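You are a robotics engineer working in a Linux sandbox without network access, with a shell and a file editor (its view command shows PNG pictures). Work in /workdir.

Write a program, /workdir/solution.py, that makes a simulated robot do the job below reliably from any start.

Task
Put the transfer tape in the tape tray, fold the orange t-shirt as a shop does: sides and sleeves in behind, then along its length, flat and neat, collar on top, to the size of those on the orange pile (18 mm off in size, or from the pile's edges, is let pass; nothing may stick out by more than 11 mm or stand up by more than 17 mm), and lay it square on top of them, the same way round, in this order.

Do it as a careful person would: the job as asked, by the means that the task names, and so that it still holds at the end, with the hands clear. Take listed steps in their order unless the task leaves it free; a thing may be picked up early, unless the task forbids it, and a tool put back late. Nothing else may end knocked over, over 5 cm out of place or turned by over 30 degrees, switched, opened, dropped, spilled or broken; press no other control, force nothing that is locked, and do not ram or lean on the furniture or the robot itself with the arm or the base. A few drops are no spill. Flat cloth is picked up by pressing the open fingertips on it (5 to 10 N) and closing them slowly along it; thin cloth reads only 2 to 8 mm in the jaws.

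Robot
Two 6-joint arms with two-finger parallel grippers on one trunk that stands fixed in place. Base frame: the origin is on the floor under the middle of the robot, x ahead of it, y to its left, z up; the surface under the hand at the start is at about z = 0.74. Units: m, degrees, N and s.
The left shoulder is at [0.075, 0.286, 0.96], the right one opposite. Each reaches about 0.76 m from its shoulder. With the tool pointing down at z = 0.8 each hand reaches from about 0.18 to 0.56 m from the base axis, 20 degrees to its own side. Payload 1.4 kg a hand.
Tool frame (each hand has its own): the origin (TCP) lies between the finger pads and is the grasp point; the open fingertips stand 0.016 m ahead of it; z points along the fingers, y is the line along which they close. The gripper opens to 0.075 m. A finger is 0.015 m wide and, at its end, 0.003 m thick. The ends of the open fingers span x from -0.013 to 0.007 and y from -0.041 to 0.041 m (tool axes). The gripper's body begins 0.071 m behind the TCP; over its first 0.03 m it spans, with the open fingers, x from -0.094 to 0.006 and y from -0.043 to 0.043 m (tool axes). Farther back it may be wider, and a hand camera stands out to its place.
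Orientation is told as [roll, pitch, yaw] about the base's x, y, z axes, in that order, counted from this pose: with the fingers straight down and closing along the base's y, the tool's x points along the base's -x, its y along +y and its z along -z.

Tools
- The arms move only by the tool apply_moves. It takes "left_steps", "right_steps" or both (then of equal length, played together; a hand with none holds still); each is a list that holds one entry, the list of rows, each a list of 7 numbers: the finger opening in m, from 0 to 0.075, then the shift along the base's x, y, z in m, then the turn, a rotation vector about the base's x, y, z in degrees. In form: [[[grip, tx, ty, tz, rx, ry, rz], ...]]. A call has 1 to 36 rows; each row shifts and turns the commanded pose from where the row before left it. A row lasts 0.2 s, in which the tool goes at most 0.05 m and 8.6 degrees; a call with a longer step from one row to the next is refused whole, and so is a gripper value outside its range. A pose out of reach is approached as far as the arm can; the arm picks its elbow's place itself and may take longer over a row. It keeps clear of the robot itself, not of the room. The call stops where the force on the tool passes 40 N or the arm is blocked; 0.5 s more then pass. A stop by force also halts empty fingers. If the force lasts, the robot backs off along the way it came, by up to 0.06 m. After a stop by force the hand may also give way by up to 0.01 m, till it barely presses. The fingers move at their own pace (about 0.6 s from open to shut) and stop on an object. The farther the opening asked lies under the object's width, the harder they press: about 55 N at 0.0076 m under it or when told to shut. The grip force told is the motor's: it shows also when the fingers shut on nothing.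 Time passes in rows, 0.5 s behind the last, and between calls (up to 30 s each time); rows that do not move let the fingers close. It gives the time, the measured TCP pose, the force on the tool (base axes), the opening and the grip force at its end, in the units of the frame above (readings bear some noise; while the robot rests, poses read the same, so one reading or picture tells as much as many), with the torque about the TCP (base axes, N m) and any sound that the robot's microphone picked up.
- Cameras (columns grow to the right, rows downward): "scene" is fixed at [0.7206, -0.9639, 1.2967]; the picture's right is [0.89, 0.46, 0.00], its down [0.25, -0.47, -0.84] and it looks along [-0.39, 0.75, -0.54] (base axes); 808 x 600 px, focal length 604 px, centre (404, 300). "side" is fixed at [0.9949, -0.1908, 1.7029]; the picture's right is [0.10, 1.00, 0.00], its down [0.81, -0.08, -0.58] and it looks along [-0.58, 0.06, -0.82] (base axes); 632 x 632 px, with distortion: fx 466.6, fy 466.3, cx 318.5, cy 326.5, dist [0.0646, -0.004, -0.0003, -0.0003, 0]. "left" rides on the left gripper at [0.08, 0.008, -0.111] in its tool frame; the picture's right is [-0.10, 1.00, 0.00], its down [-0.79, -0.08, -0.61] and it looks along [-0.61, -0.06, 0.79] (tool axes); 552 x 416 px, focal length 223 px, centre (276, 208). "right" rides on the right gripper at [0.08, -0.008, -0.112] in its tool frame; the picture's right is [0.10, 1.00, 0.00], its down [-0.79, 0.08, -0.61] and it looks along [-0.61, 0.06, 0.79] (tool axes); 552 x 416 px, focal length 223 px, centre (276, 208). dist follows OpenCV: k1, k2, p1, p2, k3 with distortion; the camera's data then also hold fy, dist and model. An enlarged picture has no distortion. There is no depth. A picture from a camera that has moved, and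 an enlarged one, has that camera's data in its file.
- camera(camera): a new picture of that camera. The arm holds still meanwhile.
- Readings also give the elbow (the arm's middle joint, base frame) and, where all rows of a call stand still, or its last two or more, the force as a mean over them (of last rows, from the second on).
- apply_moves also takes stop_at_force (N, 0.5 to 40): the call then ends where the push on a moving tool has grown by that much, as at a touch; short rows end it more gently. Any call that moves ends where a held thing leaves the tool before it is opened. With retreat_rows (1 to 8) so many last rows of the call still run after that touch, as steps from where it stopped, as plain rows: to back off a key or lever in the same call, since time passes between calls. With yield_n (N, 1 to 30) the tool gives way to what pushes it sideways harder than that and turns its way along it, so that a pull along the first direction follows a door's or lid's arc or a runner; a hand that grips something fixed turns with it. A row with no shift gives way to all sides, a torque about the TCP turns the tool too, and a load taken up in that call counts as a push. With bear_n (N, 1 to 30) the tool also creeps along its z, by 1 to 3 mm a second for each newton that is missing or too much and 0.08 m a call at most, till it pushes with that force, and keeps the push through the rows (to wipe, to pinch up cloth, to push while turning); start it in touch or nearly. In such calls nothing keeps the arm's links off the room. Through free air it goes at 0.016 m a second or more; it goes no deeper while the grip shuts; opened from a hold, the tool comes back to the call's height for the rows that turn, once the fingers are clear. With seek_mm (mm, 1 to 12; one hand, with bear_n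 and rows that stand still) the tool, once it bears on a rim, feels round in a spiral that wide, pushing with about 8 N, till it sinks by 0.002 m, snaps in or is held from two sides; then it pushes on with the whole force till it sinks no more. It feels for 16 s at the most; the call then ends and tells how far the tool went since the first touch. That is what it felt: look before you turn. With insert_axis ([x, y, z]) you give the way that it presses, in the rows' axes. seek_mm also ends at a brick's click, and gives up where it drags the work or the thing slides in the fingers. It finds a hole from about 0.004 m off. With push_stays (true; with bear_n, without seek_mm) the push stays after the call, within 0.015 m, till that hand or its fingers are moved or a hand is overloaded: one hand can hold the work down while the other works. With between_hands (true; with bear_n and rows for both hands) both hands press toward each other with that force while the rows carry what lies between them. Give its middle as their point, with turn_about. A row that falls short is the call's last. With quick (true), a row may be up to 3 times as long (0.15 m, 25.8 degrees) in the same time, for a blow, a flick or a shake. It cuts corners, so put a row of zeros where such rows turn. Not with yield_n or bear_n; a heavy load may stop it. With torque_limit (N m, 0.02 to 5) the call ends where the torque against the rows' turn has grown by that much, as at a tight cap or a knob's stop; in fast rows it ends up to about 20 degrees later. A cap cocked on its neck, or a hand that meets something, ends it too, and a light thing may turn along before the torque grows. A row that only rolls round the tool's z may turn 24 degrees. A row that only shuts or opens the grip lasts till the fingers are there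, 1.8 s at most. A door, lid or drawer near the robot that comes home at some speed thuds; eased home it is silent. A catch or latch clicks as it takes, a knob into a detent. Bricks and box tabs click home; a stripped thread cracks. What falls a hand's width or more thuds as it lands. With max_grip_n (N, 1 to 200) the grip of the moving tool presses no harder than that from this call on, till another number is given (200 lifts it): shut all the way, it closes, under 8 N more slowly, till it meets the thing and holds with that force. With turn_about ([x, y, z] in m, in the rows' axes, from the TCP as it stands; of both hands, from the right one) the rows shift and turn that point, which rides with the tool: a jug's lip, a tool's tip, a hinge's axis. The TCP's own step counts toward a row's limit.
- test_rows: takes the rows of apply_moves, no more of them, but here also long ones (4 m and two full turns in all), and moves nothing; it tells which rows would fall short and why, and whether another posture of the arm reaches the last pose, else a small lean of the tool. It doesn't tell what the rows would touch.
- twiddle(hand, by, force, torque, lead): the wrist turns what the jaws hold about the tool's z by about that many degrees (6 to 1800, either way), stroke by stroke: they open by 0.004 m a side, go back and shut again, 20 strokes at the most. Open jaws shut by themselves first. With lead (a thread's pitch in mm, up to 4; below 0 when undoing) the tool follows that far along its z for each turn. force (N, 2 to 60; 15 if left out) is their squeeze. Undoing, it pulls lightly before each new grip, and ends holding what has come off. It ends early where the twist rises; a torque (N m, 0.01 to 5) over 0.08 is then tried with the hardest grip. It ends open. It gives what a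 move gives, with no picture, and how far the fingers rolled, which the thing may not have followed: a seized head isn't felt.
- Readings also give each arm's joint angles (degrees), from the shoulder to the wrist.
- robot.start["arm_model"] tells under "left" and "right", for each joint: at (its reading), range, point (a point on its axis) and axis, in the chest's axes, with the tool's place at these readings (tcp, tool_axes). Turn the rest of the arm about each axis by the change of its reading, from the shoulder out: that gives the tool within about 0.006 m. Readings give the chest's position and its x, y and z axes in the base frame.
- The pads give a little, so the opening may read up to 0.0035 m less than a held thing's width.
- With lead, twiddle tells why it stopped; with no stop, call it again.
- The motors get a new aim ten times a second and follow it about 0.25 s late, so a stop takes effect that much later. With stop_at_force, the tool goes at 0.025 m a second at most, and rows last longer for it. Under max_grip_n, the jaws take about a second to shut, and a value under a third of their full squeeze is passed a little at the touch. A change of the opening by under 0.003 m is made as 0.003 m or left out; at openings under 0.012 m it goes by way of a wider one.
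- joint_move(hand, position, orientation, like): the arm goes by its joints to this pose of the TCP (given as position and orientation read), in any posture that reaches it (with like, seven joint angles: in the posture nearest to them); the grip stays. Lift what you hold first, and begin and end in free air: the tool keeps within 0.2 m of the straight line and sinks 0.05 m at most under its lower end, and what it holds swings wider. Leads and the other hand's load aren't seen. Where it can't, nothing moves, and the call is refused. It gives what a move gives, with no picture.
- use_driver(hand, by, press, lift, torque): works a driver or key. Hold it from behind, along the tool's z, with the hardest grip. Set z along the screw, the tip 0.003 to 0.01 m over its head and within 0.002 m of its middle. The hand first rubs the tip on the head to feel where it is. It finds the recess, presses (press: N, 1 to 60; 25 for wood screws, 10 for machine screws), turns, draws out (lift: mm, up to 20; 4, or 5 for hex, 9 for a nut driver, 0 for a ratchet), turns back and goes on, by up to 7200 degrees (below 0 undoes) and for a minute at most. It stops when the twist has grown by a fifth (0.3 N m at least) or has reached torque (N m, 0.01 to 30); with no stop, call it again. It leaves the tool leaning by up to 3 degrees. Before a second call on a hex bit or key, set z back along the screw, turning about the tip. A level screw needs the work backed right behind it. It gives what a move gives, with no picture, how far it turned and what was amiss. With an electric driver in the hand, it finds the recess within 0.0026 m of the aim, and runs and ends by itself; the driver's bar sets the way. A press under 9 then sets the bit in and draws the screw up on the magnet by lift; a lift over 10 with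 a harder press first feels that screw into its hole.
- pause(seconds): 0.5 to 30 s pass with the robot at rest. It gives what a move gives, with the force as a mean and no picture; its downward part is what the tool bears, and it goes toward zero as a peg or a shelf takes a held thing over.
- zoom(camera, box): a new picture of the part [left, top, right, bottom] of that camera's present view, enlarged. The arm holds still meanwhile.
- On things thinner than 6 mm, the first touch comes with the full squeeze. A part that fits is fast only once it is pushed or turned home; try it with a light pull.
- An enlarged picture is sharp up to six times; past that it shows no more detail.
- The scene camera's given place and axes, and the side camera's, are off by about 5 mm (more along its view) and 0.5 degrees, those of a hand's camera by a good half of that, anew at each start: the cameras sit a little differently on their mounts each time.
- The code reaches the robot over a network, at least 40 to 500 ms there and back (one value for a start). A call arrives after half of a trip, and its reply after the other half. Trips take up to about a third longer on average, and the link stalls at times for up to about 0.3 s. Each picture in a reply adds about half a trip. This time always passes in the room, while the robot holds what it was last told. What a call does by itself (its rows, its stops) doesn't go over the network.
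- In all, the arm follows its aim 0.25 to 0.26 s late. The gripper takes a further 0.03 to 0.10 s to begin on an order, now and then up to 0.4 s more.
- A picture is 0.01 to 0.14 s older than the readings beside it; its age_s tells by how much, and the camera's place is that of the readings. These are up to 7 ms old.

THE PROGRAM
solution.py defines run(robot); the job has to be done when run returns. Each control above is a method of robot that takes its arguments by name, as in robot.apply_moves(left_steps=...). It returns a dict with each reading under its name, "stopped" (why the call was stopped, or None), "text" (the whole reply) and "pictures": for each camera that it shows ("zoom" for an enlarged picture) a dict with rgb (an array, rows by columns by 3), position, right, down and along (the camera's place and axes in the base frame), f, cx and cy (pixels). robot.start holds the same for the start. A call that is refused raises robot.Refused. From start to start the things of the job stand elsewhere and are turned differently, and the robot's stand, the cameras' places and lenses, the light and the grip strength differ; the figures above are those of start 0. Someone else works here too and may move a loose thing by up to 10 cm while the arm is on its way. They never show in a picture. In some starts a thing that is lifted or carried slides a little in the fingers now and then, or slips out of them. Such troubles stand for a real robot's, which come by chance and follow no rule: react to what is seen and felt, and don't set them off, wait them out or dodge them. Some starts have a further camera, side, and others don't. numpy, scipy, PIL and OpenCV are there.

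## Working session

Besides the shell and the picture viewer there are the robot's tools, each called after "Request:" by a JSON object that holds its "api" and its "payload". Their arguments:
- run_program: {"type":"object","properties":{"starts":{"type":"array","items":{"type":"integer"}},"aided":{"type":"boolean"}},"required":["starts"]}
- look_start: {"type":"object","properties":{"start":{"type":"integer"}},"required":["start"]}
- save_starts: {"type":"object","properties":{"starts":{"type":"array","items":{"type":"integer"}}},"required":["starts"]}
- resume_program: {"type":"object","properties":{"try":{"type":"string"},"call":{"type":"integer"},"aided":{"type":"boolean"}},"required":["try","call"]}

Start 0 reads:
t: 0.0
left_position: [0.2642, 0.0672, 0.9817]
left_orientation: [1.1, 0.5, 0.0]
left_force: [0.8, 0.4, -0.1]
left_torque: [-0.03, 0.03, 0.03]
left_finger_gap: 0.075
left_gripper_force: 0.0
left_joint angles: [43.4, 16.0, 0.0, 86.0, 79.1, 90.4, 43.4]
left_elbow: [0.127, 0.2359, 1.214]
right_position: [0.219, -0.5072, 0.9709]
right_orientation: [-0.6, -0.1, -0.2]
right_force: [0.4, -0.4, -0.2]
right_torque: [-0.02, -0.04, 0.01]
right_finger_gap: 0.075
right_gripper_force: 0.2
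right_joint angles: [-45.4, 3.5, 0.0, 103.0, 73.0, 90.4, -45.2]
right_elbow: [0.085, -0.326, 1.2231]
chest position: [0.0001, -0.0, 0.9599]
chest axes: [[1.0, -0.0002, 0.0], [0.0002, 1.0, 0.0], [0.0, 0.0, 1.0]]
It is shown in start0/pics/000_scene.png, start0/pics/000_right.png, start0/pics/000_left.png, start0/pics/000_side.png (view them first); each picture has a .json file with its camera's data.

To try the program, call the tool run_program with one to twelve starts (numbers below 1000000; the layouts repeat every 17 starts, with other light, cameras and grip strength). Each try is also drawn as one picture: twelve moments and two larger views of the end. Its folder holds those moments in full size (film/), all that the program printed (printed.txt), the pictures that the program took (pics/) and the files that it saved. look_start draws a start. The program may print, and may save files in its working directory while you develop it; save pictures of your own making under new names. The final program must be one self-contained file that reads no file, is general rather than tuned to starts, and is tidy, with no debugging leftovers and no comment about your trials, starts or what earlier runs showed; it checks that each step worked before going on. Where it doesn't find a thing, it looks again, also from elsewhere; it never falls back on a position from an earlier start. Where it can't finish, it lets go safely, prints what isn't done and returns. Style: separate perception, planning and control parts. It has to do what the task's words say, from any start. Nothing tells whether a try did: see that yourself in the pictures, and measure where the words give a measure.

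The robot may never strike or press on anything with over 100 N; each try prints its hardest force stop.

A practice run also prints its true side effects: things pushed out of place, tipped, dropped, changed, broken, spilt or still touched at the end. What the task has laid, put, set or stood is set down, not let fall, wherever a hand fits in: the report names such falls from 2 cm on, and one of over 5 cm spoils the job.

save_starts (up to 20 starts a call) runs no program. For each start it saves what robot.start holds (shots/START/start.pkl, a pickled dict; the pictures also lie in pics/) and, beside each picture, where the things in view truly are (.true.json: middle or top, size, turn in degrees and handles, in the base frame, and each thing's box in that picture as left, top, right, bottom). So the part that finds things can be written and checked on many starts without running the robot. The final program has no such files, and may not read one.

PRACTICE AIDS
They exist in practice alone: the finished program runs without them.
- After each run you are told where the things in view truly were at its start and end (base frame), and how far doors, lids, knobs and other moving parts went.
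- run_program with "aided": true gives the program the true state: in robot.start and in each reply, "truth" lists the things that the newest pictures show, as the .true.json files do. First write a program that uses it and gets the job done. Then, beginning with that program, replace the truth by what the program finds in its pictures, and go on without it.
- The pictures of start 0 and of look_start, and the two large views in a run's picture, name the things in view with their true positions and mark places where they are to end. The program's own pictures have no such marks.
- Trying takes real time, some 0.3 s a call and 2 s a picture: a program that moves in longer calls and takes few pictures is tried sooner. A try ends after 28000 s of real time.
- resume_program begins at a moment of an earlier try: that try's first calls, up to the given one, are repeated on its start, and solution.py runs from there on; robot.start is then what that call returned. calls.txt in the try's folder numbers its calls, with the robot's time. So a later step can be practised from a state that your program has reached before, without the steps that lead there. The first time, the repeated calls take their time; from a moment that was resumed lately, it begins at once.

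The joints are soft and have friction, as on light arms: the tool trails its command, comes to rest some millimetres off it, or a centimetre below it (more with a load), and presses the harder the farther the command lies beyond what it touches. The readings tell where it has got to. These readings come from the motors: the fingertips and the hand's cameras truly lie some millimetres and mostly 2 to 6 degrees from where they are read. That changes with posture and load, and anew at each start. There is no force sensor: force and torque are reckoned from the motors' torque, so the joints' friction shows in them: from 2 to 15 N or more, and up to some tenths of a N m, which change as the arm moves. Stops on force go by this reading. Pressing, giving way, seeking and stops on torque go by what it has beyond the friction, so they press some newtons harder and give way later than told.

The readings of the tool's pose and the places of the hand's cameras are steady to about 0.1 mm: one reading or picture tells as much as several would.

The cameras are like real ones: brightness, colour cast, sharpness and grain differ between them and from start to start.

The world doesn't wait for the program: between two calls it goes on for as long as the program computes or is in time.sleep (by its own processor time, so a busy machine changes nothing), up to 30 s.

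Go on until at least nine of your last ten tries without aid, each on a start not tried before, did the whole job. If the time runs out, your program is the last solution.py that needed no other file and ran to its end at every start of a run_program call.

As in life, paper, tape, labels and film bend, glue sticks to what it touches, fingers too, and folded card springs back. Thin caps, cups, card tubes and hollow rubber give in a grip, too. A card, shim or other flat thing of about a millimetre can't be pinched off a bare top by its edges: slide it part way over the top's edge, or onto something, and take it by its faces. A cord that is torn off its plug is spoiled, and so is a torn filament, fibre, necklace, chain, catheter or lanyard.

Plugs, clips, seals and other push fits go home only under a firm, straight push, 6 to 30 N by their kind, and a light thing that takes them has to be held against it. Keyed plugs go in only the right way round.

```bash
cd /workdir; ls -laR . | head -60; nproc; free -g; python3 -c "import numpy, scipy, cv2, PIL; print(numpy.__version__, scipy.__version__, cv2.__version__, PIL.__version__)"; python3 --version; for f in start0/pics/*.json; do echo $f; cat $f; echo; done
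```

```text
.:
total 16
drwxr-xr-x  4 agent agent 4096 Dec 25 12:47 .
drwxr-xr-x 22 root  root  4096 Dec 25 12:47 ..
drwxr-xr-x  2 agent agent 4096 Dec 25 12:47 pics
drwxr-xr-x  3 agent agent 4096 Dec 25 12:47 start0

./pics:
total 8
drwxr-xr-x 2 agent agent 4096 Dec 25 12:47 .
drwxr-xr-x 4 agent agent 4096 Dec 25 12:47 ..

./start0:
total 12
drwxr-xr-x 3 agent agent 4096 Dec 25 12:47 .
drwxr-xr-x 4 agent agent 4096 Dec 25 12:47 ..
drwxr-xr-x 2 agent agent 4096 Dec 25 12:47 pics

./start0/pics:
total 1804
drwxr-xr-x 2 agent agent   4096 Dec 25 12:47 .
drwxr-xr-x 3 agent agent   4096 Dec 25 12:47 ..
-rw-r--r-- 1 agent agent    197 Jan  1  1970 000_left.json
-rw-r--r-- 1 agent agent 301893 Jan  1  1970 000_left.png
-rw-r--r-- 1 agent agent    197 Jan  1  1970 000_right.json
-rw-r--r-- 1 agent agent 307548 Jan  1  1970 000_right.png
-rw-r--r-- 1 agent agent    197 Jan  1  1970 000_scene.json
-rw-r--r-- 1 agent agent 697263 Jan  1  1970 000_scene.png
-rw-r--r-- 1 agent agent    276 Jan  1  1970 000_side.json
-rw-r--r-- 1 agent agent 505081 Jan  1  1970 000_side.png
2
               total        used        free      shared  buff/cache   available
Mem:               3           0           3           0           0           3
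Swap:              0           0           0
2.3.5 1.16.1 4.12.0 12.3.0
Python 3.13.15
start0/pics/000_left.json
{"position": [0.1845, 0.0736, 1.0925], "right": [0.0978, 0.995, 0.0175], "down": [0.7928, -0.0886, 0.603], "along": [0.6016, -0.0451, -0.7975], "f": 223.3, "cx": 276.0, "cy": 208.0, "age_s": 0.027}
start0/pics/000_right.json
{"position": [0.1396, -0.513, 1.0844], "right": [-0.0945, 0.9955, -0.01], "down": [0.7871, 0.0809, 0.6115], "along": [0.6095, 0.0499, -0.7912], "f": 223.3, "cx": 276.0, "cy": 208.0, "age_s": 0.037}
start0/pics/000_scene.json
{"position": [0.7206, -0.9639, 1.2967], "right": [0.8864, 0.4629, 0.0], "down": [0.248, -0.4748, -0.8444], "along": [-0.3909, 0.7485, -0.5357], "f": 604.5, "cx": 404.0, "cy": 300.0, "age_s": 0.091}
start0/pics/000_side.json
{"position": [0.9949, -0.1908, 1.7029], "right": [0.0952, 0.9955, 0.0], "down": [0.8114, -0.0776, -0.5793], "along": [-0.5767, 0.0551, -0.8151], "f": 466.6, "cx": 318.5, "cy": 326.5, "fy": 466.3, "dist": [0.0646, -0.004, -0.0003, -0.0003, 0], "model": "radial", "age_s": 0.11}
```

View /workdir/start0/pics/000_scene.png

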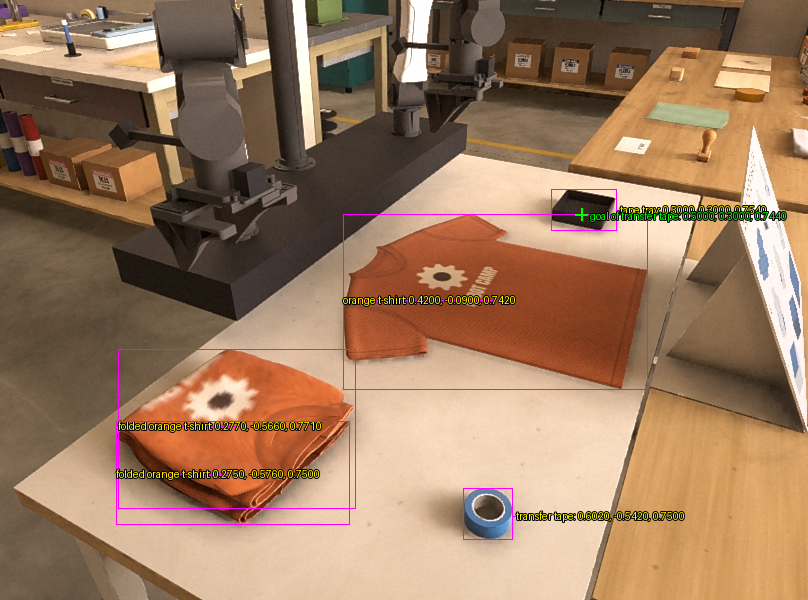

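View /workdir/start0/pics/000_side.png

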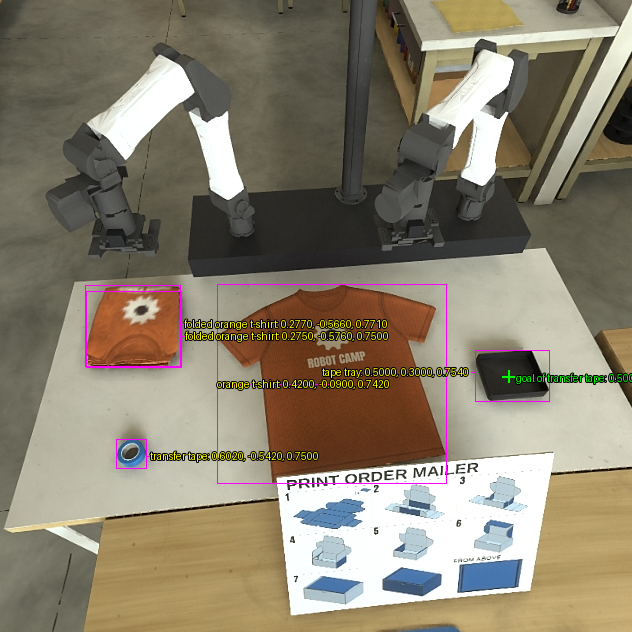

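View /workdir/start0/pics/000_left.png

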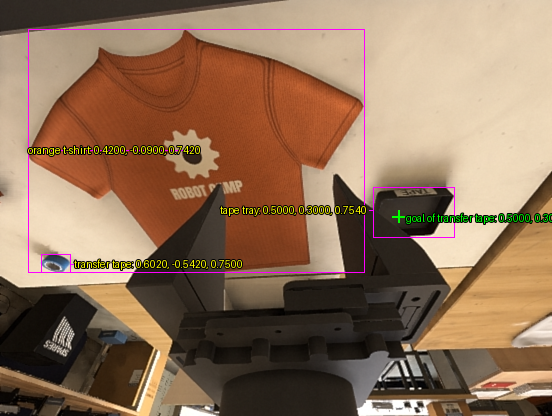

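View /workdir/start0/pics/000_right.png

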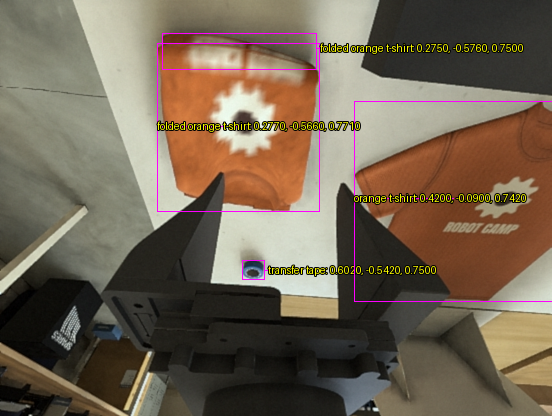

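Request:
{"api": "save_starts", "payload": {"starts": [0,1,2,3,4,5,6,7,8,9,10,11,12,13,14,15,16]}}

```text
shots/0: start.pkl, pics/000_scene.true.json, pics/000_right.true.json, pics/000_left.true.json, pics/000_side.true.json
shots/1: start.pkl, pics/000_scene.true.json, pics/000_right.true.json, pics/000_left.true.json, pics/000_side.true.json
shots/2: start.pkl, pics/000_scene.true.json, pics/000_right.true.json, pics/000_left.true.json, pics/000_side.true.json
shots/3: start.pkl, pics/000_scene.true.json, pics/000_right.true.json, pics/000_left.true.json, pics/000_side.true.json
shots/4: start.pkl, pics/000_scene.true.json, pics/000_right.true.json, pics/000_left.true.json, pics/000_side.true.json
shots/5: start.pkl, pics/000_scene.true.json, pics/000_right.true.json, pics/000_left.true.json, pics/000_side.true.json
shots/6: start.pkl, pics/000_scene.true.json, pics/000_right.true.json, pics/000_left.true.json, pics/000_side.true.json
shots/7: start.pkl, pics/000_scene.true.json, pics/000_right.true.json, pics/000_left.true.json, pics/000_side.true.json
shots/8: start.pkl, pics/000_scene.true.json, pics/000_right.true.json, pics/000_left.true.json, pics/000_side.true.json
shots/9: start.pkl, pics/000_scene.true.json, pics/000_right.true.json, pics/000_left.true.json, pics/000_side.true.json
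shots/10: start.pkl, pics/000_scene.true.json, pics/000_right.true.json, pics/000_left.true.json, pics/000_side.true.json
shots/11: start.pkl, pics/000_scene.true.json, pics/000_right.true.json, pics/000_left.true.json, pics/000_side.true.json
shots/12: start.pkl, pics/000_scene.true.json, pics/000_right.true.json, pics/000_left.true.json, pics/000_side.true.json
shots/13: start.pkl, pics/000_scene.true.json, pics/000_right.true.json, pics/000_left.true.json, pics/000_side.true.json
shots/14: start.pkl, pics/000_scene.true.json, pics/000_right.true.json, pics/000_left.true.json, pics/000_side.true.json
shots/15: start.pkl, pics/000_scene.true.json, pics/000_right.true.json, pics/000_left.true.json, pics/000_side.true.json
shots/16: start.pkl, pics/000_scene.true.json, pics/000_right.true.json, pics/000_left.true.json, pics/000_side.true.json
```

```bash
cd /workdir; ls shots/0 shots/0/pics; cat shots/0/pics/000_scene.true.json; echo; python3 -c "
import pickle
s=pickle.load(open('shots/0/start.pkl','rb'))
for k,v in s.items():
    if k=='pictures':
        for c,p in v.items(): print(c,{a:(b if a!='rgb' else b.shape) for a,b in p.items()})
    else: print(k,':',v)
"
```

```text
shots/0:
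pics
start.pkl

shots/0/pics:
000_left.json
000_left.png
000_left.true.json
000_right.json
000_right.png
000_right.true.json
000_scene.json
000_scene.png
000_scene.true.json
000_side.json
000_side.png
000_side.true.json
{"time_s": 0.0, "things": [{"name": "transfer tape", "centre": [0.602, -0.542, 0.75], "size": [0.052, 0.049, 0.02], "yaw": -166.0, "tilt": 0, "foot_top_z": [0.74, 0.76], "box": [463, 488, 512, 539]}, {"name": "tape tray", "top": [0.5, 0.3, 0.744], "size": [0.116, 0.096], "yaw": -90.0}, {"name": "orange t-shirt", "centre": [0.42, -0.09, 0.742], "corners": [[0.691, -0.255, 0.742], [0.667, 0.109, 0.743], [0.276, 0.176, 0.743], [0.311, -0.372, 0.743]], "top_z": 0.748, "own_corners": [[0.691, -0.255, 0.742], [0.667, 0.109, 0.743], [0.276, 0.176, 0.743], [0.311, -0.372, 0.743]], "lies_open": 1.0, "neck": [0.196, -0.104, 0.742], "box": [343, 214, 647, 389]}, {"name": "folded orange t-shirt", "centre": [0.277, -0.566, 0.771], "size": [0.215, 0.244, 0.021], "yaw": -91.0, "tilt": 0, "foot_top_z": [0.761, 0.781], "box": [118, 349, 355, 508]}, {"name": "folded orange t-shirt", "centre": [0.275, -0.576, 0.75], "size": [0.215, 0.244, 0.021], "yaw": -94.0, "tilt": 0, "foot_top_z": [0.738, 0.762], "box": [116, 421, 349, 524]}, {"name": "tape tray", "centre": [0.5, 0.3, 0.754], "size": [0.13, 0.11, 0.028], "yaw": -90.0, "tilt": 0, "foot_top_z": [0.74, 0.768], "box": [551, 189, 616, 230]}]}
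stopped : None
text : t: 0.0
left_position: [0.2642, 0.0672, 0.9817]
left_orientation: [1.1, 0.5, 0.0]
left_force: [0.8, 0.4, -0.1]
left_torque: [-0.03, 0.03, 0.03]
left_finger_gap: 0.075
left_gripper_force: 0.0
left_joint angles: [43.4, 16.0, 0.0, 86.0, 79.1, 90.4, 43.4]
left_elbow: [0.127, 0.2359, 1.214]
right_position: [0.219, -0.5072, 0.9709]
right_orientation: [-0.6, -0.1, -0.2]
right_force: [0.4, -0.4, -0.2]
right_torque: [-0.02, -0.04, 0.01]
right_finger_gap: 0.075
right_gripper_force: 0.2
right_joint angles: [-45.4, 3.5, 0.0, 103.0, 73.0, 90.4, -45.2]
right_elbow: [0.085, -0.326, 1.2231]
chest position: [0.0001, -0.0, 0.9599]
chest axes: [[1.0, -0.0002, 0.0], [0.0002, 1.0, 0.0], [0.0, 0.0, 1.0]]
t : 0.0
left_position : [0.2642, 0.0672, 0.9817]
left_orientation : [1.1, 0.5, 0.0]
left_force : [0.8, 0.4, -0.1]
left_torque : [-0.03, 0.03, 0.03]
left_finger_gap : 0.075
left_gripper_force : 0.0
left_joint angles : [43.4, 16.0, 0.0, 86.0, 79.1, 90.4, 43.4]
left_elbow : [0.127, 0.2359, 1.214]
right_position : [0.219, -0.5072, 0.9709]
right_orientation : [-0.6, -0.1, -0.2]
right_force : [0.4, -0.4, -0.2]
right_torque : [-0.02, -0.04, 0.01]
right_finger_gap : 0.075
right_gripper_force : 0.2
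right_joint angles : [-45.4, 3.5, 0.0, 103.0, 73.0, 90.4, -45.2]
right_elbow : [0.085, -0.326, 1.2231]
chest position : [0.0001, -0.0, 0.9599]
chest axes : [[1.0, -0.0002, 0.0], [0.0002, 1.0, 0.0], [0.0, 0.0, 1.0]]
scene {'position': array([ 0.7206, -0.9639,  1.2967]), 'right': array([0.8864, 0.4629, 0.    ]), 'down': array([ 0.248 , -0.4748, -0.8444]), 'along': array([-0.3909,  0.7485, -0.5357]), 'f': 604.5, 'cx': 404.0, 'cy': 300.0, 'age_s': 0.091, 'rgb': (600, 808, 3)}
right {'position': array([ 0.1396, -0.513 ,  1.0844]), 'right': array([-0.0945,  0.9955, -0.01  ]), 'down': array([0.7871, 0.0809, 0.6115]), 'along': array([ 0.6095,  0.0499, -0.7912]), 'f': 223.3, 'cx': 276.0, 'cy': 208.0, 'age_s': 0.037, 'rgb': (416, 552, 3)}
left {'position': array([0.1845, 0.0736, 1.0925]), 'right': array([0.0978, 0.995 , 0.0175]), 'down': array([ 0.7928, -0.0886,  0.603 ]), 'along': array([ 0.6016, -0.0451, -0.7975]), 'f': 223.3, 'cx': 276.0, 'cy': 208.0, 'age_s': 0.027, 'rgb': (416, 552, 3)}
side {'position': array([ 0.9949, -0.1908,  1.7029]), 'right': array([0.0952, 0.9955, 0.    ]), 'down': array([ 0.8114, -0.0776, -0.5793]), 'along': array([-0.5767,  0.0551, -0.8151]), 'f': 466.6, 'cx': 318.5, 'cy': 326.5, 'fy': 466.3, 'dist': array([ 0.0646, -0.004 , -0.0003, -0.0003,  0.    ]), 'model': 'radial', 'age_s': 0.11, 'rgb': (632, 632, 3)}
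arm_model : {'left': {'at': [43.37, 15.99, 0.0, 86.03, 79.08, 90.44, 43.37], 'range': [[-148.0, 173.0], [-88.0, 118.0], [0.0, 0.0], [2.0, 175.0], [-88.0, 88.0], [2.0, 178.0], [-118.0, 118.0]], 'point': [[0.06, 0.3, -0.0409], [0.0745, 0.2862, 0.0], [0.0745, 0.2862, 0.0], [0.1274, 0.2363, 0.2538], [0.3107, 0.0632, 0.2614], [0.3384, 0.037, 0.1867], [0.3093, 0.0648, 0.1522]], 'axis': [[0.0, 0.0, -1.0], [0.6867, 0.7269, 0.0], [0.0, 0.0, 0.0], [0.6867, 0.7269, 0.0], [0.6867, 0.7269, 0.0], [0.7268, -0.6866, -0.0192], [0.0087, -0.0188, 0.9998]], 'slides': [False, False, False, False, False, False, False], 'tcp': [0.2642, 0.0673, 0.0216], 'tool_axes': [[-1.0, 0.0001, 0.0087], [0.0002, 0.9998, 0.0188], [-0.0087, 0.0188, -0.9998]]}, 'right': {'at': [-45.36, 3.53, 0.0, 103.01, 73.0, 90.36, -45.2], 'range': [[-148.0, 173.0], [-88.0, 118.0], [0.0, 0.0], [2.0, 175.0], [-88.0, 88.0], [2.0, 178.0], [-118.0, 118.0]], 'point': [[0.06, -0.3, -0.0409], [0.0741, -0.3142, 0.0], [0.0741, -0.3142, 0.0], [0.0855, -0.3258, 0.2635], [0.2625, -0.505, 0.2513], [0.2907, -0.5336, 0.1776], [0.263, -0.5058, 0.142]], 'axis': [[0.0, 0.0, 1.0], [0.7115, 0.7027, 0.0], [0.0, 0.0, 0.0], [0.7115, 0.7027, 0.0], [0.7115, 0.7027, 0.0], [-0.7027, 0.7115, -0.008], [0.0012, -0.01, -1.0]], 'slides': [False, False, False, False, False, False, False], 'tcp': [0.2191, -0.507, 0.0109], 'tool_axes': [[-1.0, 0.0028, -0.0012], [0.0028, 0.9999, -0.01], [0.0012, -0.01, -1.0]]}}
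```

```bash
cd /workdir; mkdir -p tmp; python3 -c "
import pickle, numpy as np, cv2, json
ims=[]
for i in range(17):
    s=pickle.load(open(f'shots/{i}/start.pkl','rb'))
    im=s['pictures']['scene']['rgb'][:,:,::-1].copy()
    im=cv2.resize(im,(606,450),interpolation=cv2.INTER_AREA)
    cv2.putText(im,str(i),(10,30),0,1,(0,255,0),2)
    ims.append(im)
    print(i,list(s['pictures']),s['pictures']['scene']['rgb'].shape,np.round(s['pictures']['scene']['position'],2),s['left_position'],s['right_position'])
    seen={}
    for c in s['pictures']:
        for t in json.load(open(f'shots/{i}/pics/000_{c}.true.json')):
            print('    ',c,t) if c=='scene' else None
ims.append(ims[0]*0)
for k in range(2):
    cv2.imwrite(f'tmp/m{k}.png',np.vstack([np.hstack(ims[k*9+r*3:k*9+r*3+3]) for r in range(3)]))
"
```

```text
0 ['scene', 'right', 'left', 'side'] (600, 808, 3) [ 0.72 -0.96  1.3 ] [0.2642, 0.0672, 0.9817] [0.219, -0.5072, 0.9709]
     scene time_s
     scene things
1 ['scene', 'right', 'left', 'side'] (600, 808, 3) [ 0.54 -1.07  1.1 ] [0.2642, 0.0688, 0.9851] [0.3469, -0.2563, 0.952]
     scene time_s
     scene things
2 ['scene', 'right', 'left', 'side'] (600, 808, 3) [1.15 0.28 1.89] [0.2702, 0.0376, 0.9759] [0.2237, -0.5074, 1.0048]
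     scene time_s
     scene things
3 ['scene', 'right', 'left', 'side'] (600, 808, 3) [ 1.12 -0.26  1.48] [0.3581, 0.1652, 0.9511] [0.2717, -0.453, 0.9805]
     scene time_s
     scene things
4 ['scene', 'right', 'left', 'side'] (600, 808, 3) [ 0.66 -0.86  1.26] [0.299, 0.15, 0.9915] [0.2586, -0.471, 1.0195]
     scene time_s
     scene things
5 ['scene', 'right', 'left', 'side'] (600, 808, 3) [ 1.1  -0.1   1.57] [0.3466, 0.1903, 0.9516] [0.2766, -0.4423, 1.015]
     scene time_s
     scene things
6 ['scene', 'right', 'left', 'side'] (600, 808, 3) [ 0.69 -0.97  1.19] [0.2691, 0.0477, 0.9524] [0.2308, -0.4962, 1.003]
     scene time_s
     scene things
7 ['scene', 'right', 'left', 'side'] (600, 808, 3) [ 1.11 -0.02  1.88] [0.2663, 0.0662, 1.0098] [0.3524, -0.1778, 0.9514]
     scene time_s
     scene things
8 ['scene', 'right', 'left', 'side'] (600, 808, 3) [ 0.13 -0.9   1.11] [0.284, 0.1765, 1.0226] [0.3582, -0.4787, 0.9497]
     scene time_s
     scene things
9 ['scene', 'right', 'left', 'side'] (600, 808, 3) [ 0.38 -0.74  1.24] [0.3187, 0.2328, 1.0159] [0.3231, -0.0799, 0.951]
     scene time_s
     scene things
10 ['scene', 'right', 'left', 'side'] (600, 808, 3) [ 0.02 -1.27  1.17] [0.3181, 0.1033, 0.952] [0.3216, -0.53, 0.9535]
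     scene time_s
     scene things
11 ['scene', 'right', 'left', 'side'] (600, 808, 3) [ 0.98 -0.49  1.43] [0.2829, 0.1771, 1.011] [0.293, -0.4203, 0.9506]
     scene time_s
     scene things
12 ['scene', 'right', 'left', 'side'] (600, 808, 3) [1.12 0.25 1.5 ] [0.314, 0.1184, 0.9515] [0.2496, -0.4788, 0.9795]
     scene time_s
     scene things
13 ['scene', 'right', 'left', 'side'] (600, 808, 3) [-0.01 -0.85  1.09] [0.3092, 0.131, 0.987] [0.2558, -0.473, 1.0128]
     scene time_s
     scene things
14 ['scene', 'right', 'left', 'side'] (600, 808, 3) [ 0.05 -0.77  1.2 ] [0.3214, 0.2271, 0.951] [0.2911, -0.4177, 0.9765]
     scene time_s
     scene things
15 ['scene', 'right', 'left', 'side'] (600, 808, 3) [ 1.08 -0.04  1.59] [0.308, 0.1261, 1.0086] [0.2484, -0.477, 1.004]
     scene time_s
     scene things
16 ['scene', 'right', 'left', 'side'] (600, 808, 3) [ 0.62 -0.92  1.27] [0.3589, 0.1628, 0.9511] [0.3086, -0.5432, 0.9517]
     scene time_s
     scene things
```

View /workdir/tmp/m0.png

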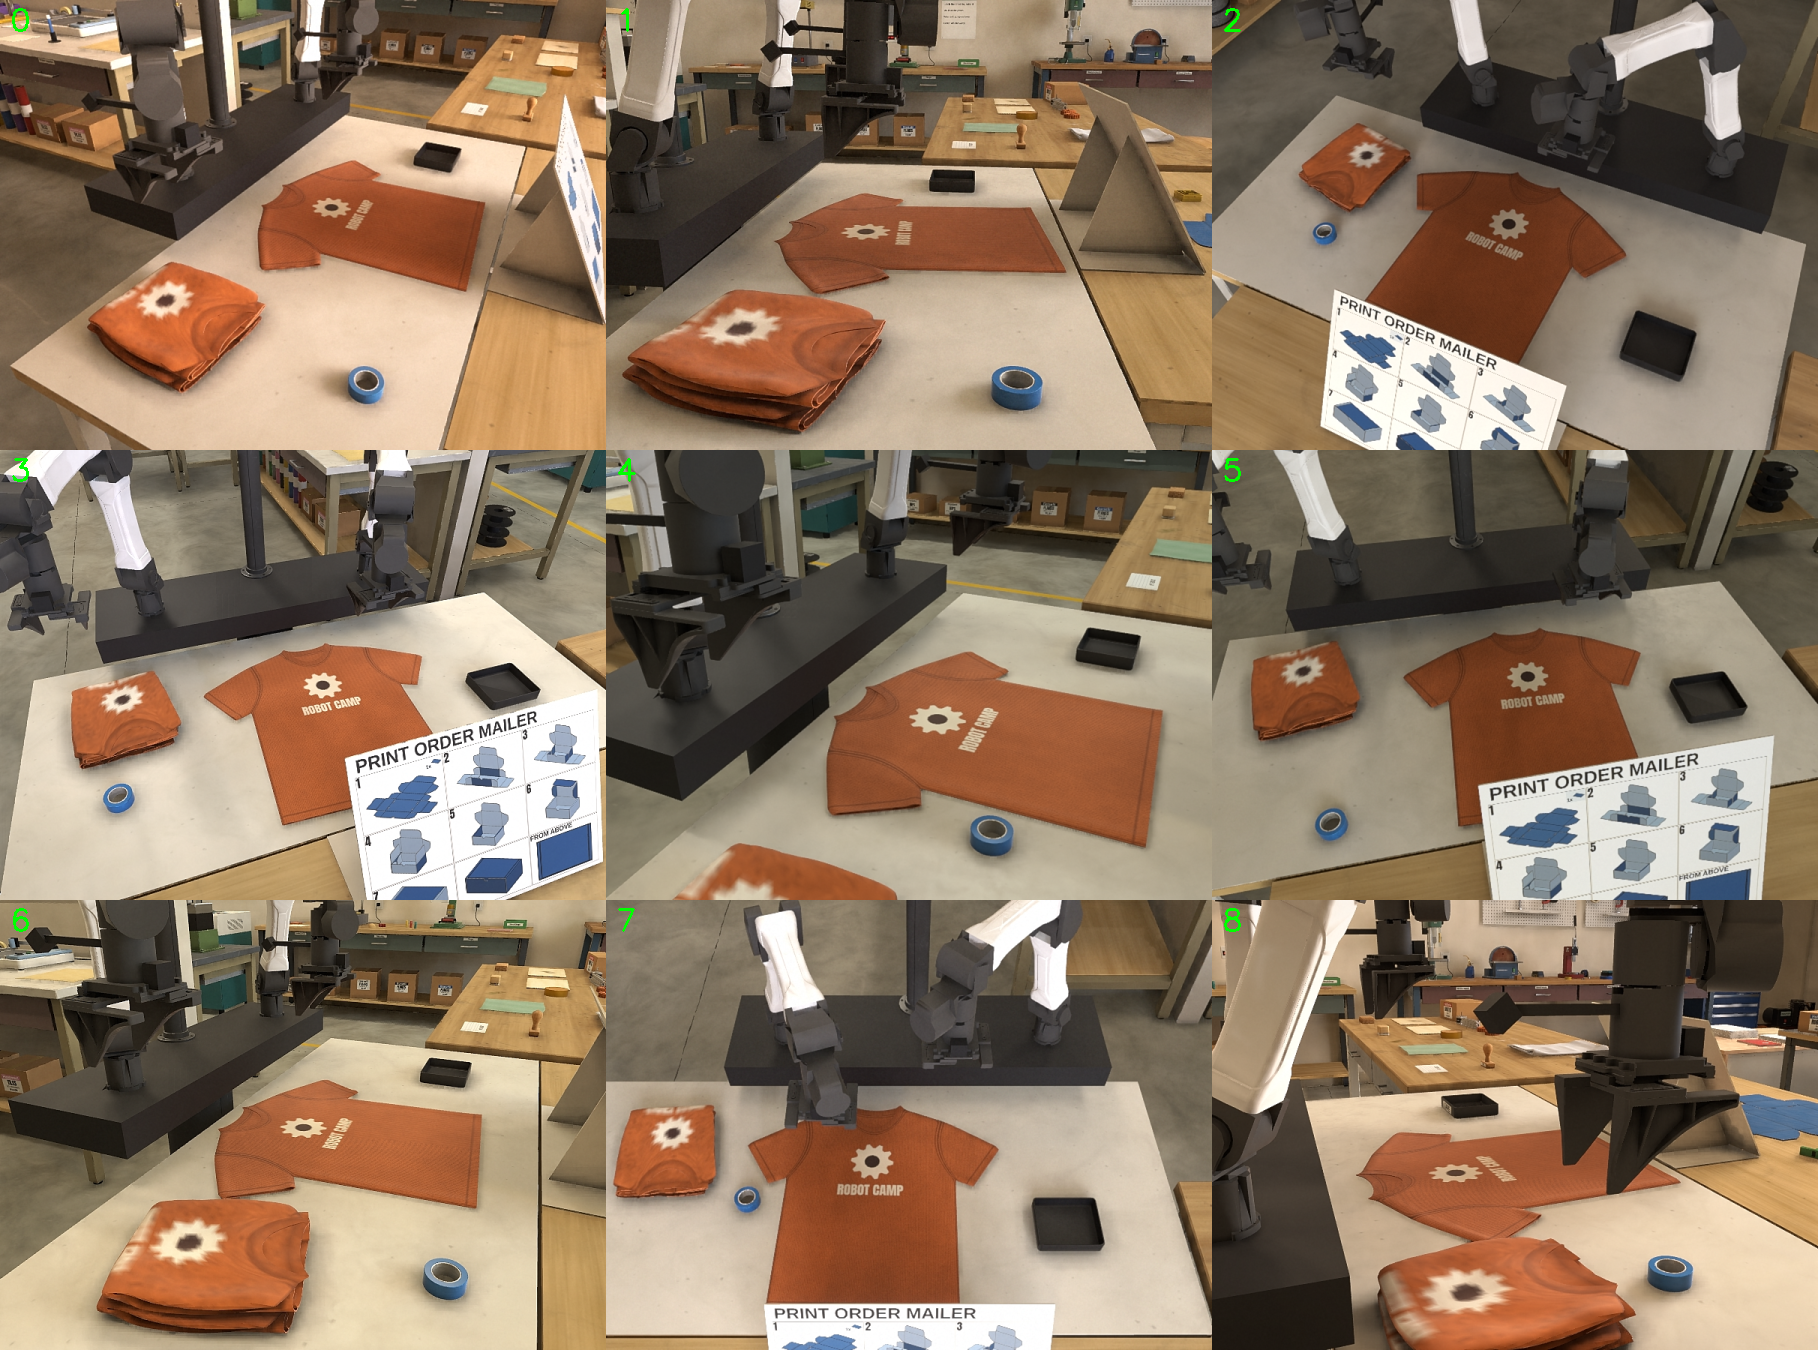

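View /workdir/tmp/m1.png

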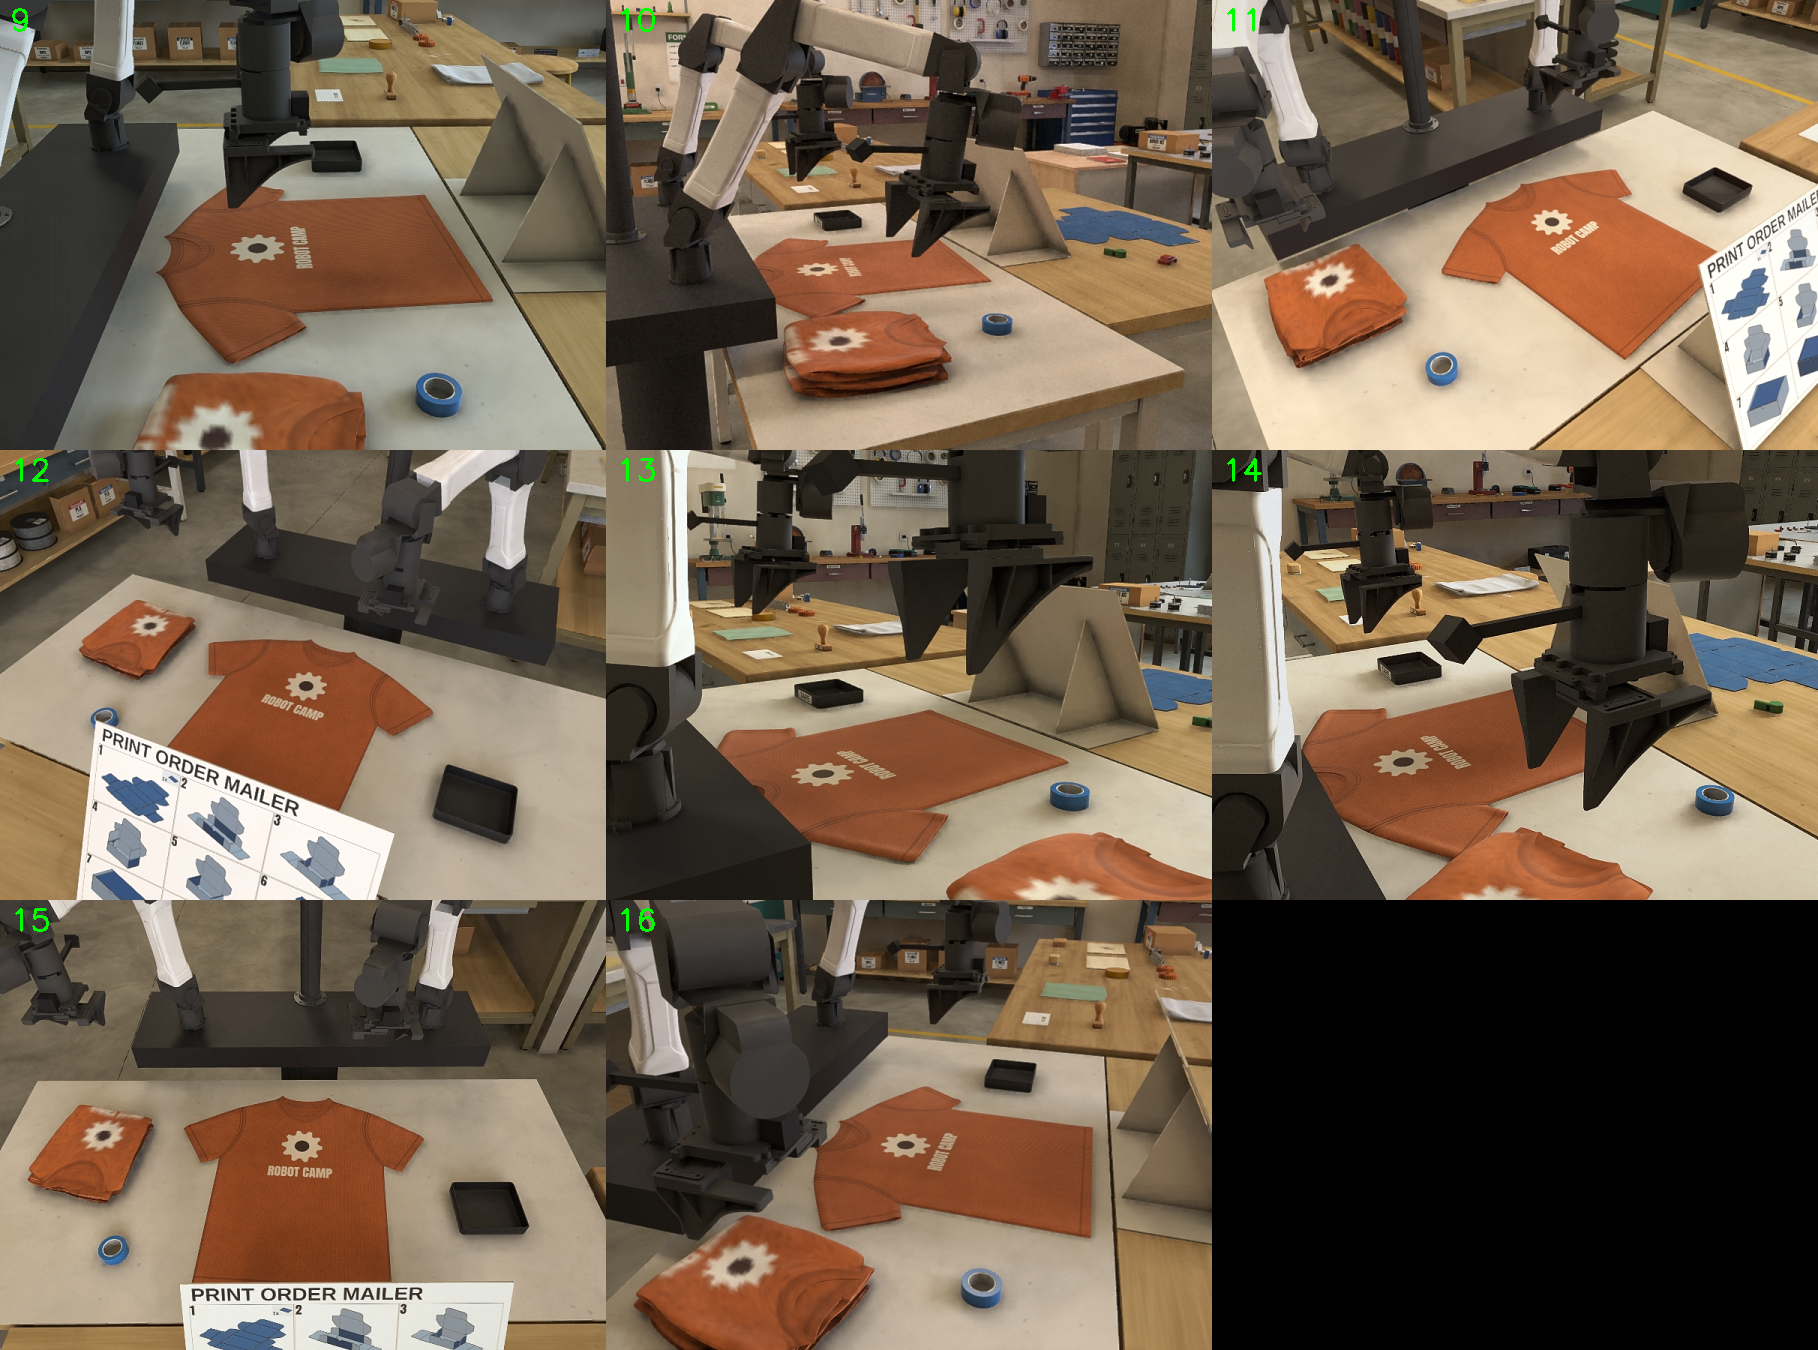

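```bash
cd /workdir; python3 -c "
import pickle, numpy as np, cv2, json
for i in range(17):
    s=pickle.load(open(f'shots/{i}/start.pkl','rb'))
    seen={}
    for c in s['pictures']:
        for t in json.load(open(f'shots/{i}/pics/000_{c}.true.json'))['things']:
            t.pop('box',None); t.pop('own_corners',None); t.pop('tilt',None); t.pop('lies_open',None)
            if 'top' in t: continue
            seen[json.dumps(t)]=t
    print(i, 'chest',s['chest position'], s['arm_model']['left']['point'][0], 'side', np.round(s['pictures']['side']['position'],2))
    for t in sorted(seen.values(),key=lambda t:t['name']):
        if 'corners' in t:
            c=np.array(t['corners'])[:,:2]; n=np.array(t['neck'][:2]); h=(c[0]+c[1])/2
            print('   shirt hem',c[0],c[1],'slv',c[2],c[3],'neck',n,'w %.3f span %.3f len %.3f ang %.0f'%(np.linalg.norm(c[0]-c[1]),np.linalg.norm(c[2]-c[3]),np.linalg.norm(h-n),np.degrees(np.arctan2(*(h-n)[::-1]))))
        else: print('  ',t['name'][:12],t['centre'],t['size'],t['yaw'])
"
```

```text
0 chest [0.0001, -0.0, 0.9599] [0.06, 0.3, -0.0409] side [ 0.99 -0.19  1.7 ]
   folded orang [0.277, -0.566, 0.771] [0.215, 0.244, 0.021] -91.0
   folded orang [0.275, -0.576, 0.75] [0.215, 0.244, 0.021] -94.0
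   shirt hem [ 0.691 -0.255] [0.667 0.109] slv [0.276 0.176] [ 0.311 -0.372] neck [ 0.196 -0.104] w 0.365 span 0.549 len 0.484 ang 4
   tape tray [0.5, 0.3, 0.754] [0.13, 0.11, 0.028] -90.0
   transfer tap [0.602, -0.542, 0.75] [0.052, 0.049, 0.02] -166.0
1 chest [0.0001, -0.0, 0.9598] [0.06, 0.3, -0.0409] side [1.24 0.19 1.4 ]
   folded orang [0.317, -0.503, 0.771] [0.215, 0.244, 0.021] -100.0
   folded orang [0.314, -0.517, 0.75] [0.215, 0.244, 0.021] -103.0
   shirt hem [ 0.699 -0.198] [0.675 0.166] slv [0.283 0.233] [ 0.32  -0.315] neck [ 0.204 -0.047] w 0.365 span 0.549 len 0.484 ang 4
   tape tray [0.5, 0.35, 0.754] [0.13, 0.11, 0.028] -90.0
   transfer tap [0.598, -0.54, 0.75] [0.052, 0.049, 0.02] -159.0
2 chest [0.0001, -0.0, 0.9601] [0.06, 0.3, -0.0409] side [ 1.06 -0.34  1.98]
   folded orang [0.33, -0.535, 0.771] [0.215, 0.244, 0.021] -100.0
   folded orang [0.327, -0.55, 0.75] [0.215, 0.244, 0.021] -102.0
   shirt hem [0.677 0.056] [0.295 0.165] slv [ 0.27  -0.383] [ 0.66  -0.309] neck [ 0.185 -0.104] w 0.397 span 0.397 len 0.370 ang 35
   tape tray [0.5, 0.3, 0.754] [0.13, 0.11, 0.028] -90.0
   transfer tap [0.535, -0.489, 0.75] [0.052, 0.049, 0.02] 7.0
3 chest [-0.0003, 0.0001, 0.9601] [0.06, 0.3, -0.0409] side [ 0.82 -0.77  1.28]
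   folded orang [0.318, -0.399, 0.771] [0.215, 0.244, 0.021] -82.0
   folded orang [0.32, -0.402, 0.75] [0.215, 0.244, 0.021] -85.0
   shirt hem [0.698 0.217] [0.318 0.331] slv [ 0.287 -0.217] [ 0.678 -0.147] neck [0.205 0.062] w 0.397 span 0.397 len 0.370 ang 35
   tape tray [0.5, 0.45, 0.754] [0.13, 0.11, 0.028] -90.0
   transfer tap [0.529, -0.421, 0.75] [0.052, 0.049, 0.02] -23.0
4 chest [0.0001, -0.0, 0.9602] [0.06, 0.3, -0.0409] side [-0.01 -0.81  1.23]
   folded orang [0.359, -0.536, 0.771] [0.215, 0.244, 0.021] -88.0
   folded orang [0.357, -0.544, 0.75] [0.215, 0.244, 0.021] -91.0
   shirt hem [ 0.678 -0.219] [0.671 0.145] slv [0.283 0.229] [ 0.294 -0.319] neck [ 0.191 -0.047] w 0.364 span 0.548 len 0.484 ang 1
   tape tray [0.55, 0.35, 0.754] [0.13, 0.11, 0.028] -90.0
   transfer tap [0.505, -0.285, 0.75] [0.052, 0.049, 0.02] -176.0
5 chest [-0.0001, -0.0, 0.9599] [0.06, 0.3, -0.0409] side [0.72 0.49 1.69]
   folded orang [0.312, -0.408, 0.771] [0.215, 0.244, 0.021] -77.0
   folded orang [0.315, -0.409, 0.75] [0.215, 0.244, 0.021] -80.0
   shirt hem [0.706 0.247] [0.324 0.357] slv [ 0.298 -0.191] [ 0.689 -0.117] neck [0.214 0.088] w 0.398 span 0.398 len 0.369 ang 35
   tape tray [0.5, 0.45, 0.754] [0.13, 0.11, 0.028] -90.0
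   transfer tap [0.646, -0.336, 0.75] [0.052, 0.049, 0.02] 9.0
6 chest [-0.0, -0.0001, 0.9598] [0.06, 0.3, -0.0409] side [-0.29 -0.63  1.19]
   folded orang [0.391, -0.541, 0.771] [0.215, 0.244, 0.021] -69.0
   folded orang [0.394, -0.545, 0.75] [0.215, 0.244, 0.021] -72.0
   shirt hem [ 0.684 -0.28 ] [0.658 0.084] slv [0.266 0.149] [ 0.305 -0.398] neck [ 0.188 -0.131] w 0.365 span 0.548 len 0.484 ang 4
   tape tray [0.55, 0.3, 0.754] [0.13, 0.11, 0.028] -90.0
   transfer tap [0.664, -0.461, 0.75] [0.052, 0.049, 0.02] -137.0
7 chest [0.0, -0.0, 0.9599] [0.06, 0.3, -0.0409] side [ 0.77 -0.75  1.11]
   folded orang [0.32, -0.545, 0.771] [0.215, 0.244, 0.021] -82.0
   folded orang [0.322, -0.548, 0.75] [0.215, 0.244, 0.021] -85.0
   shirt hem [ 0.674 -0.29 ] [0.681 0.074] slv [0.297 0.174] [ 0.286 -0.375] neck [ 0.194 -0.099] w 0.364 span 0.549 len 0.484 ang -1
   tape tray [0.5, 0.3, 0.754] [0.13, 0.11, 0.028] -90.0
   transfer tap [0.439, -0.358, 0.75] [0.052, 0.049, 0.02] -157.0
8 chest [-0.0001, -0.0, 0.9599] [0.06, 0.3, -0.0409] side [1.23 0.3  1.41]
   folded orang [0.322, -0.356, 0.771] [0.215, 0.244, 0.021] -84.0
   folded orang [0.324, -0.36, 0.75] [0.215, 0.244, 0.021] -86.0
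   shirt hem [ 0.741 -0.094] [0.728 0.27 ] slv [0.339 0.35 ] [ 0.357 -0.199] neck [0.251 0.072] w 0.364 span 0.549 len 0.484 ang 2
   transfer tap [0.534, -0.359, 0.75] [0.052, 0.049, 0.02] -86.0
9 chest [0.0002, 0.0, 0.96] [0.06, 0.3, -0.0409] side [1.06 0.16 1.54]
   folded orang [0.347, -0.329, 0.771] [0.215, 0.244, 0.021] -95.0
   folded orang [0.344, -0.342, 0.75] [0.215, 0.244, 0.021] -98.0
   shirt hem [ 0.688 -0.051] [0.665 0.313] slv [0.273 0.38 ] [ 0.308 -0.167] neck [0.193 0.1  ] w 0.365 span 0.548 len 0.484 ang 4
   tape tray [0.5, 0.5, 0.754] [0.13, 0.11, 0.028] -90.0
   transfer tap [0.56, -0.242, 0.75] [0.052, 0.049, 0.02] 8.0
10 chest [0.0001, -0.0002, 0.9601] [0.06, 0.3, -0.0409] side [1.03 0.14 1.59]
   folded orang [0.291, -0.441, 0.771] [0.215, 0.244, 0.021] -93.0
   folded orang [0.289, -0.453, 0.75] [0.215, 0.244, 0.021] -96.0
   shirt hem [0.695 0.153] [0.322 0.289] slv [ 0.259 -0.256] [ 0.653 -0.209] neck [0.194 0.028] w 0.397 span 0.397 len 0.369 ang 32
   tape tray [0.5, 0.4, 0.754] [0.13, 0.11, 0.028] -90.0
   transfer tap [0.537, -0.424, 0.75] [0.052, 0.049, 0.02] -27.0
11 chest [0.0, -0.0001, 0.9599] [0.06, 0.3, -0.0409] side [1.11 0.43 1.43]
   folded orang [0.288, -0.376, 0.771] [0.215, 0.244, 0.021] -90.0
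   folded orang [0.285, -0.384, 0.75] [0.215, 0.244, 0.021] -92.0
   shirt hem [ 0.7  -0.04] [0.661 0.323] slv [0.267 0.373] [ 0.325 -0.172] neck [0.199 0.09 ] w 0.365 span 0.548 len 0.484 ang 6
   transfer tap [0.533, -0.294, 0.75] [0.052, 0.049, 0.02] 25.0
12 chest [0.0, -0.0, 0.9599] [0.06, 0.3, -0.0409] side [ 0.97 -0.55  1.5 ]
   folded orang [0.41, -0.479, 0.771] [0.215, 0.244, 0.021] -91.0
   folded orang [0.408, -0.489, 0.75] [0.215, 0.244, 0.021] -93.0
   shirt hem [ 0.723 -0.234] [0.728 0.13 ] slv [0.344 0.228] [ 0.335 -0.32 ] neck [ 0.242 -0.044] w 0.364 span 0.548 len 0.484 ang -1
   tape tray [0.55, 0.35, 0.754] [0.13, 0.11, 0.028] -90.0
   transfer tap [0.655, -0.387, 0.75] [0.052, 0.049, 0.02] 60.0
13 chest [0.0, 0.0001, 0.9601] [0.06, 0.3, -0.0409] side [ 0.68 -0.89  1.17]
   folded orang [0.406, -0.517, 0.771] [0.215, 0.244, 0.021] -87.0
   folded orang [0.405, -0.524, 0.75] [0.215, 0.244, 0.021] -90.0
   shirt hem [ 0.7   -0.209] [0.679 0.155] slv [0.288 0.225] [ 0.319 -0.323] neck [ 0.206 -0.054] w 0.365 span 0.549 len 0.484 ang 3
   tape tray [0.55, 0.35, 0.754] [0.13, 0.11, 0.028] -90.0
   transfer tap [0.59, -0.311, 0.75] [0.052, 0.049, 0.02] -2.0
14 chest [0.0001, 0.0001, 0.9599] [0.06, 0.3, -0.0409] side [ 0.99 -0.35  1.59]
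   folded orang [0.313, -0.324, 0.771] [0.215, 0.244, 0.021] -67.0
   folded orang [0.315, -0.329, 0.75] [0.215, 0.244, 0.021] -70.0
   shirt hem [ 0.681 -0.076] [0.661 0.288] slv [0.27  0.358] [ 0.301 -0.19 ] neck [0.188 0.079] w 0.365 span 0.549 len 0.484 ang 3
   tape tray [0.5, 0.5, 0.754] [0.13, 0.11, 0.028] -90.0
   transfer tap [0.665, -0.256, 0.75] [0.052, 0.049, 0.02] 87.0
15 chest [-0.0002, -0.0001, 0.9601] [0.06, 0.3, -0.0409] side [ 0.62 -0.87  1.29]
   folded orang [0.402, -0.482, 0.771] [0.215, 0.244, 0.021] -102.0
   folded orang [0.399, -0.494, 0.75] [0.215, 0.244, 0.021] -104.0
   shirt hem [0.727 0.136] [0.347 0.253] slv [ 0.312 -0.295] [ 0.703 -0.228] neck [ 0.232 -0.015] w 0.398 span 0.397 len 0.370 ang 34
   tape tray [0.55, 0.35, 0.754] [0.13, 0.11, 0.028] -90.0
   transfer tap [0.636, -0.384, 0.75] [0.052, 0.049, 0.02] 175.0
16 chest [-0.0, 0.0, 0.9599] [0.06, 0.3, -0.0409] side [-0.09 -0.89  1.06]
   folded orang [0.287, -0.458, 0.771] [0.215, 0.244, 0.021] -101.0
   folded orang [0.283, -0.471, 0.75] [0.215, 0.244, 0.021] -104.0
   shirt hem [ 0.687 -0.217] [0.69  0.148] slv [0.305 0.244] [ 0.3   -0.305] neck [ 0.205 -0.03 ] w 0.365 span 0.549 len 0.484 ang -1
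   tape tray [0.5, 0.35, 0.754] [0.13, 0.11, 0.028] -90.0
   transfer tap [0.552, -0.37, 0.75] [0.052, 0.049, 0.02] -41.0
```

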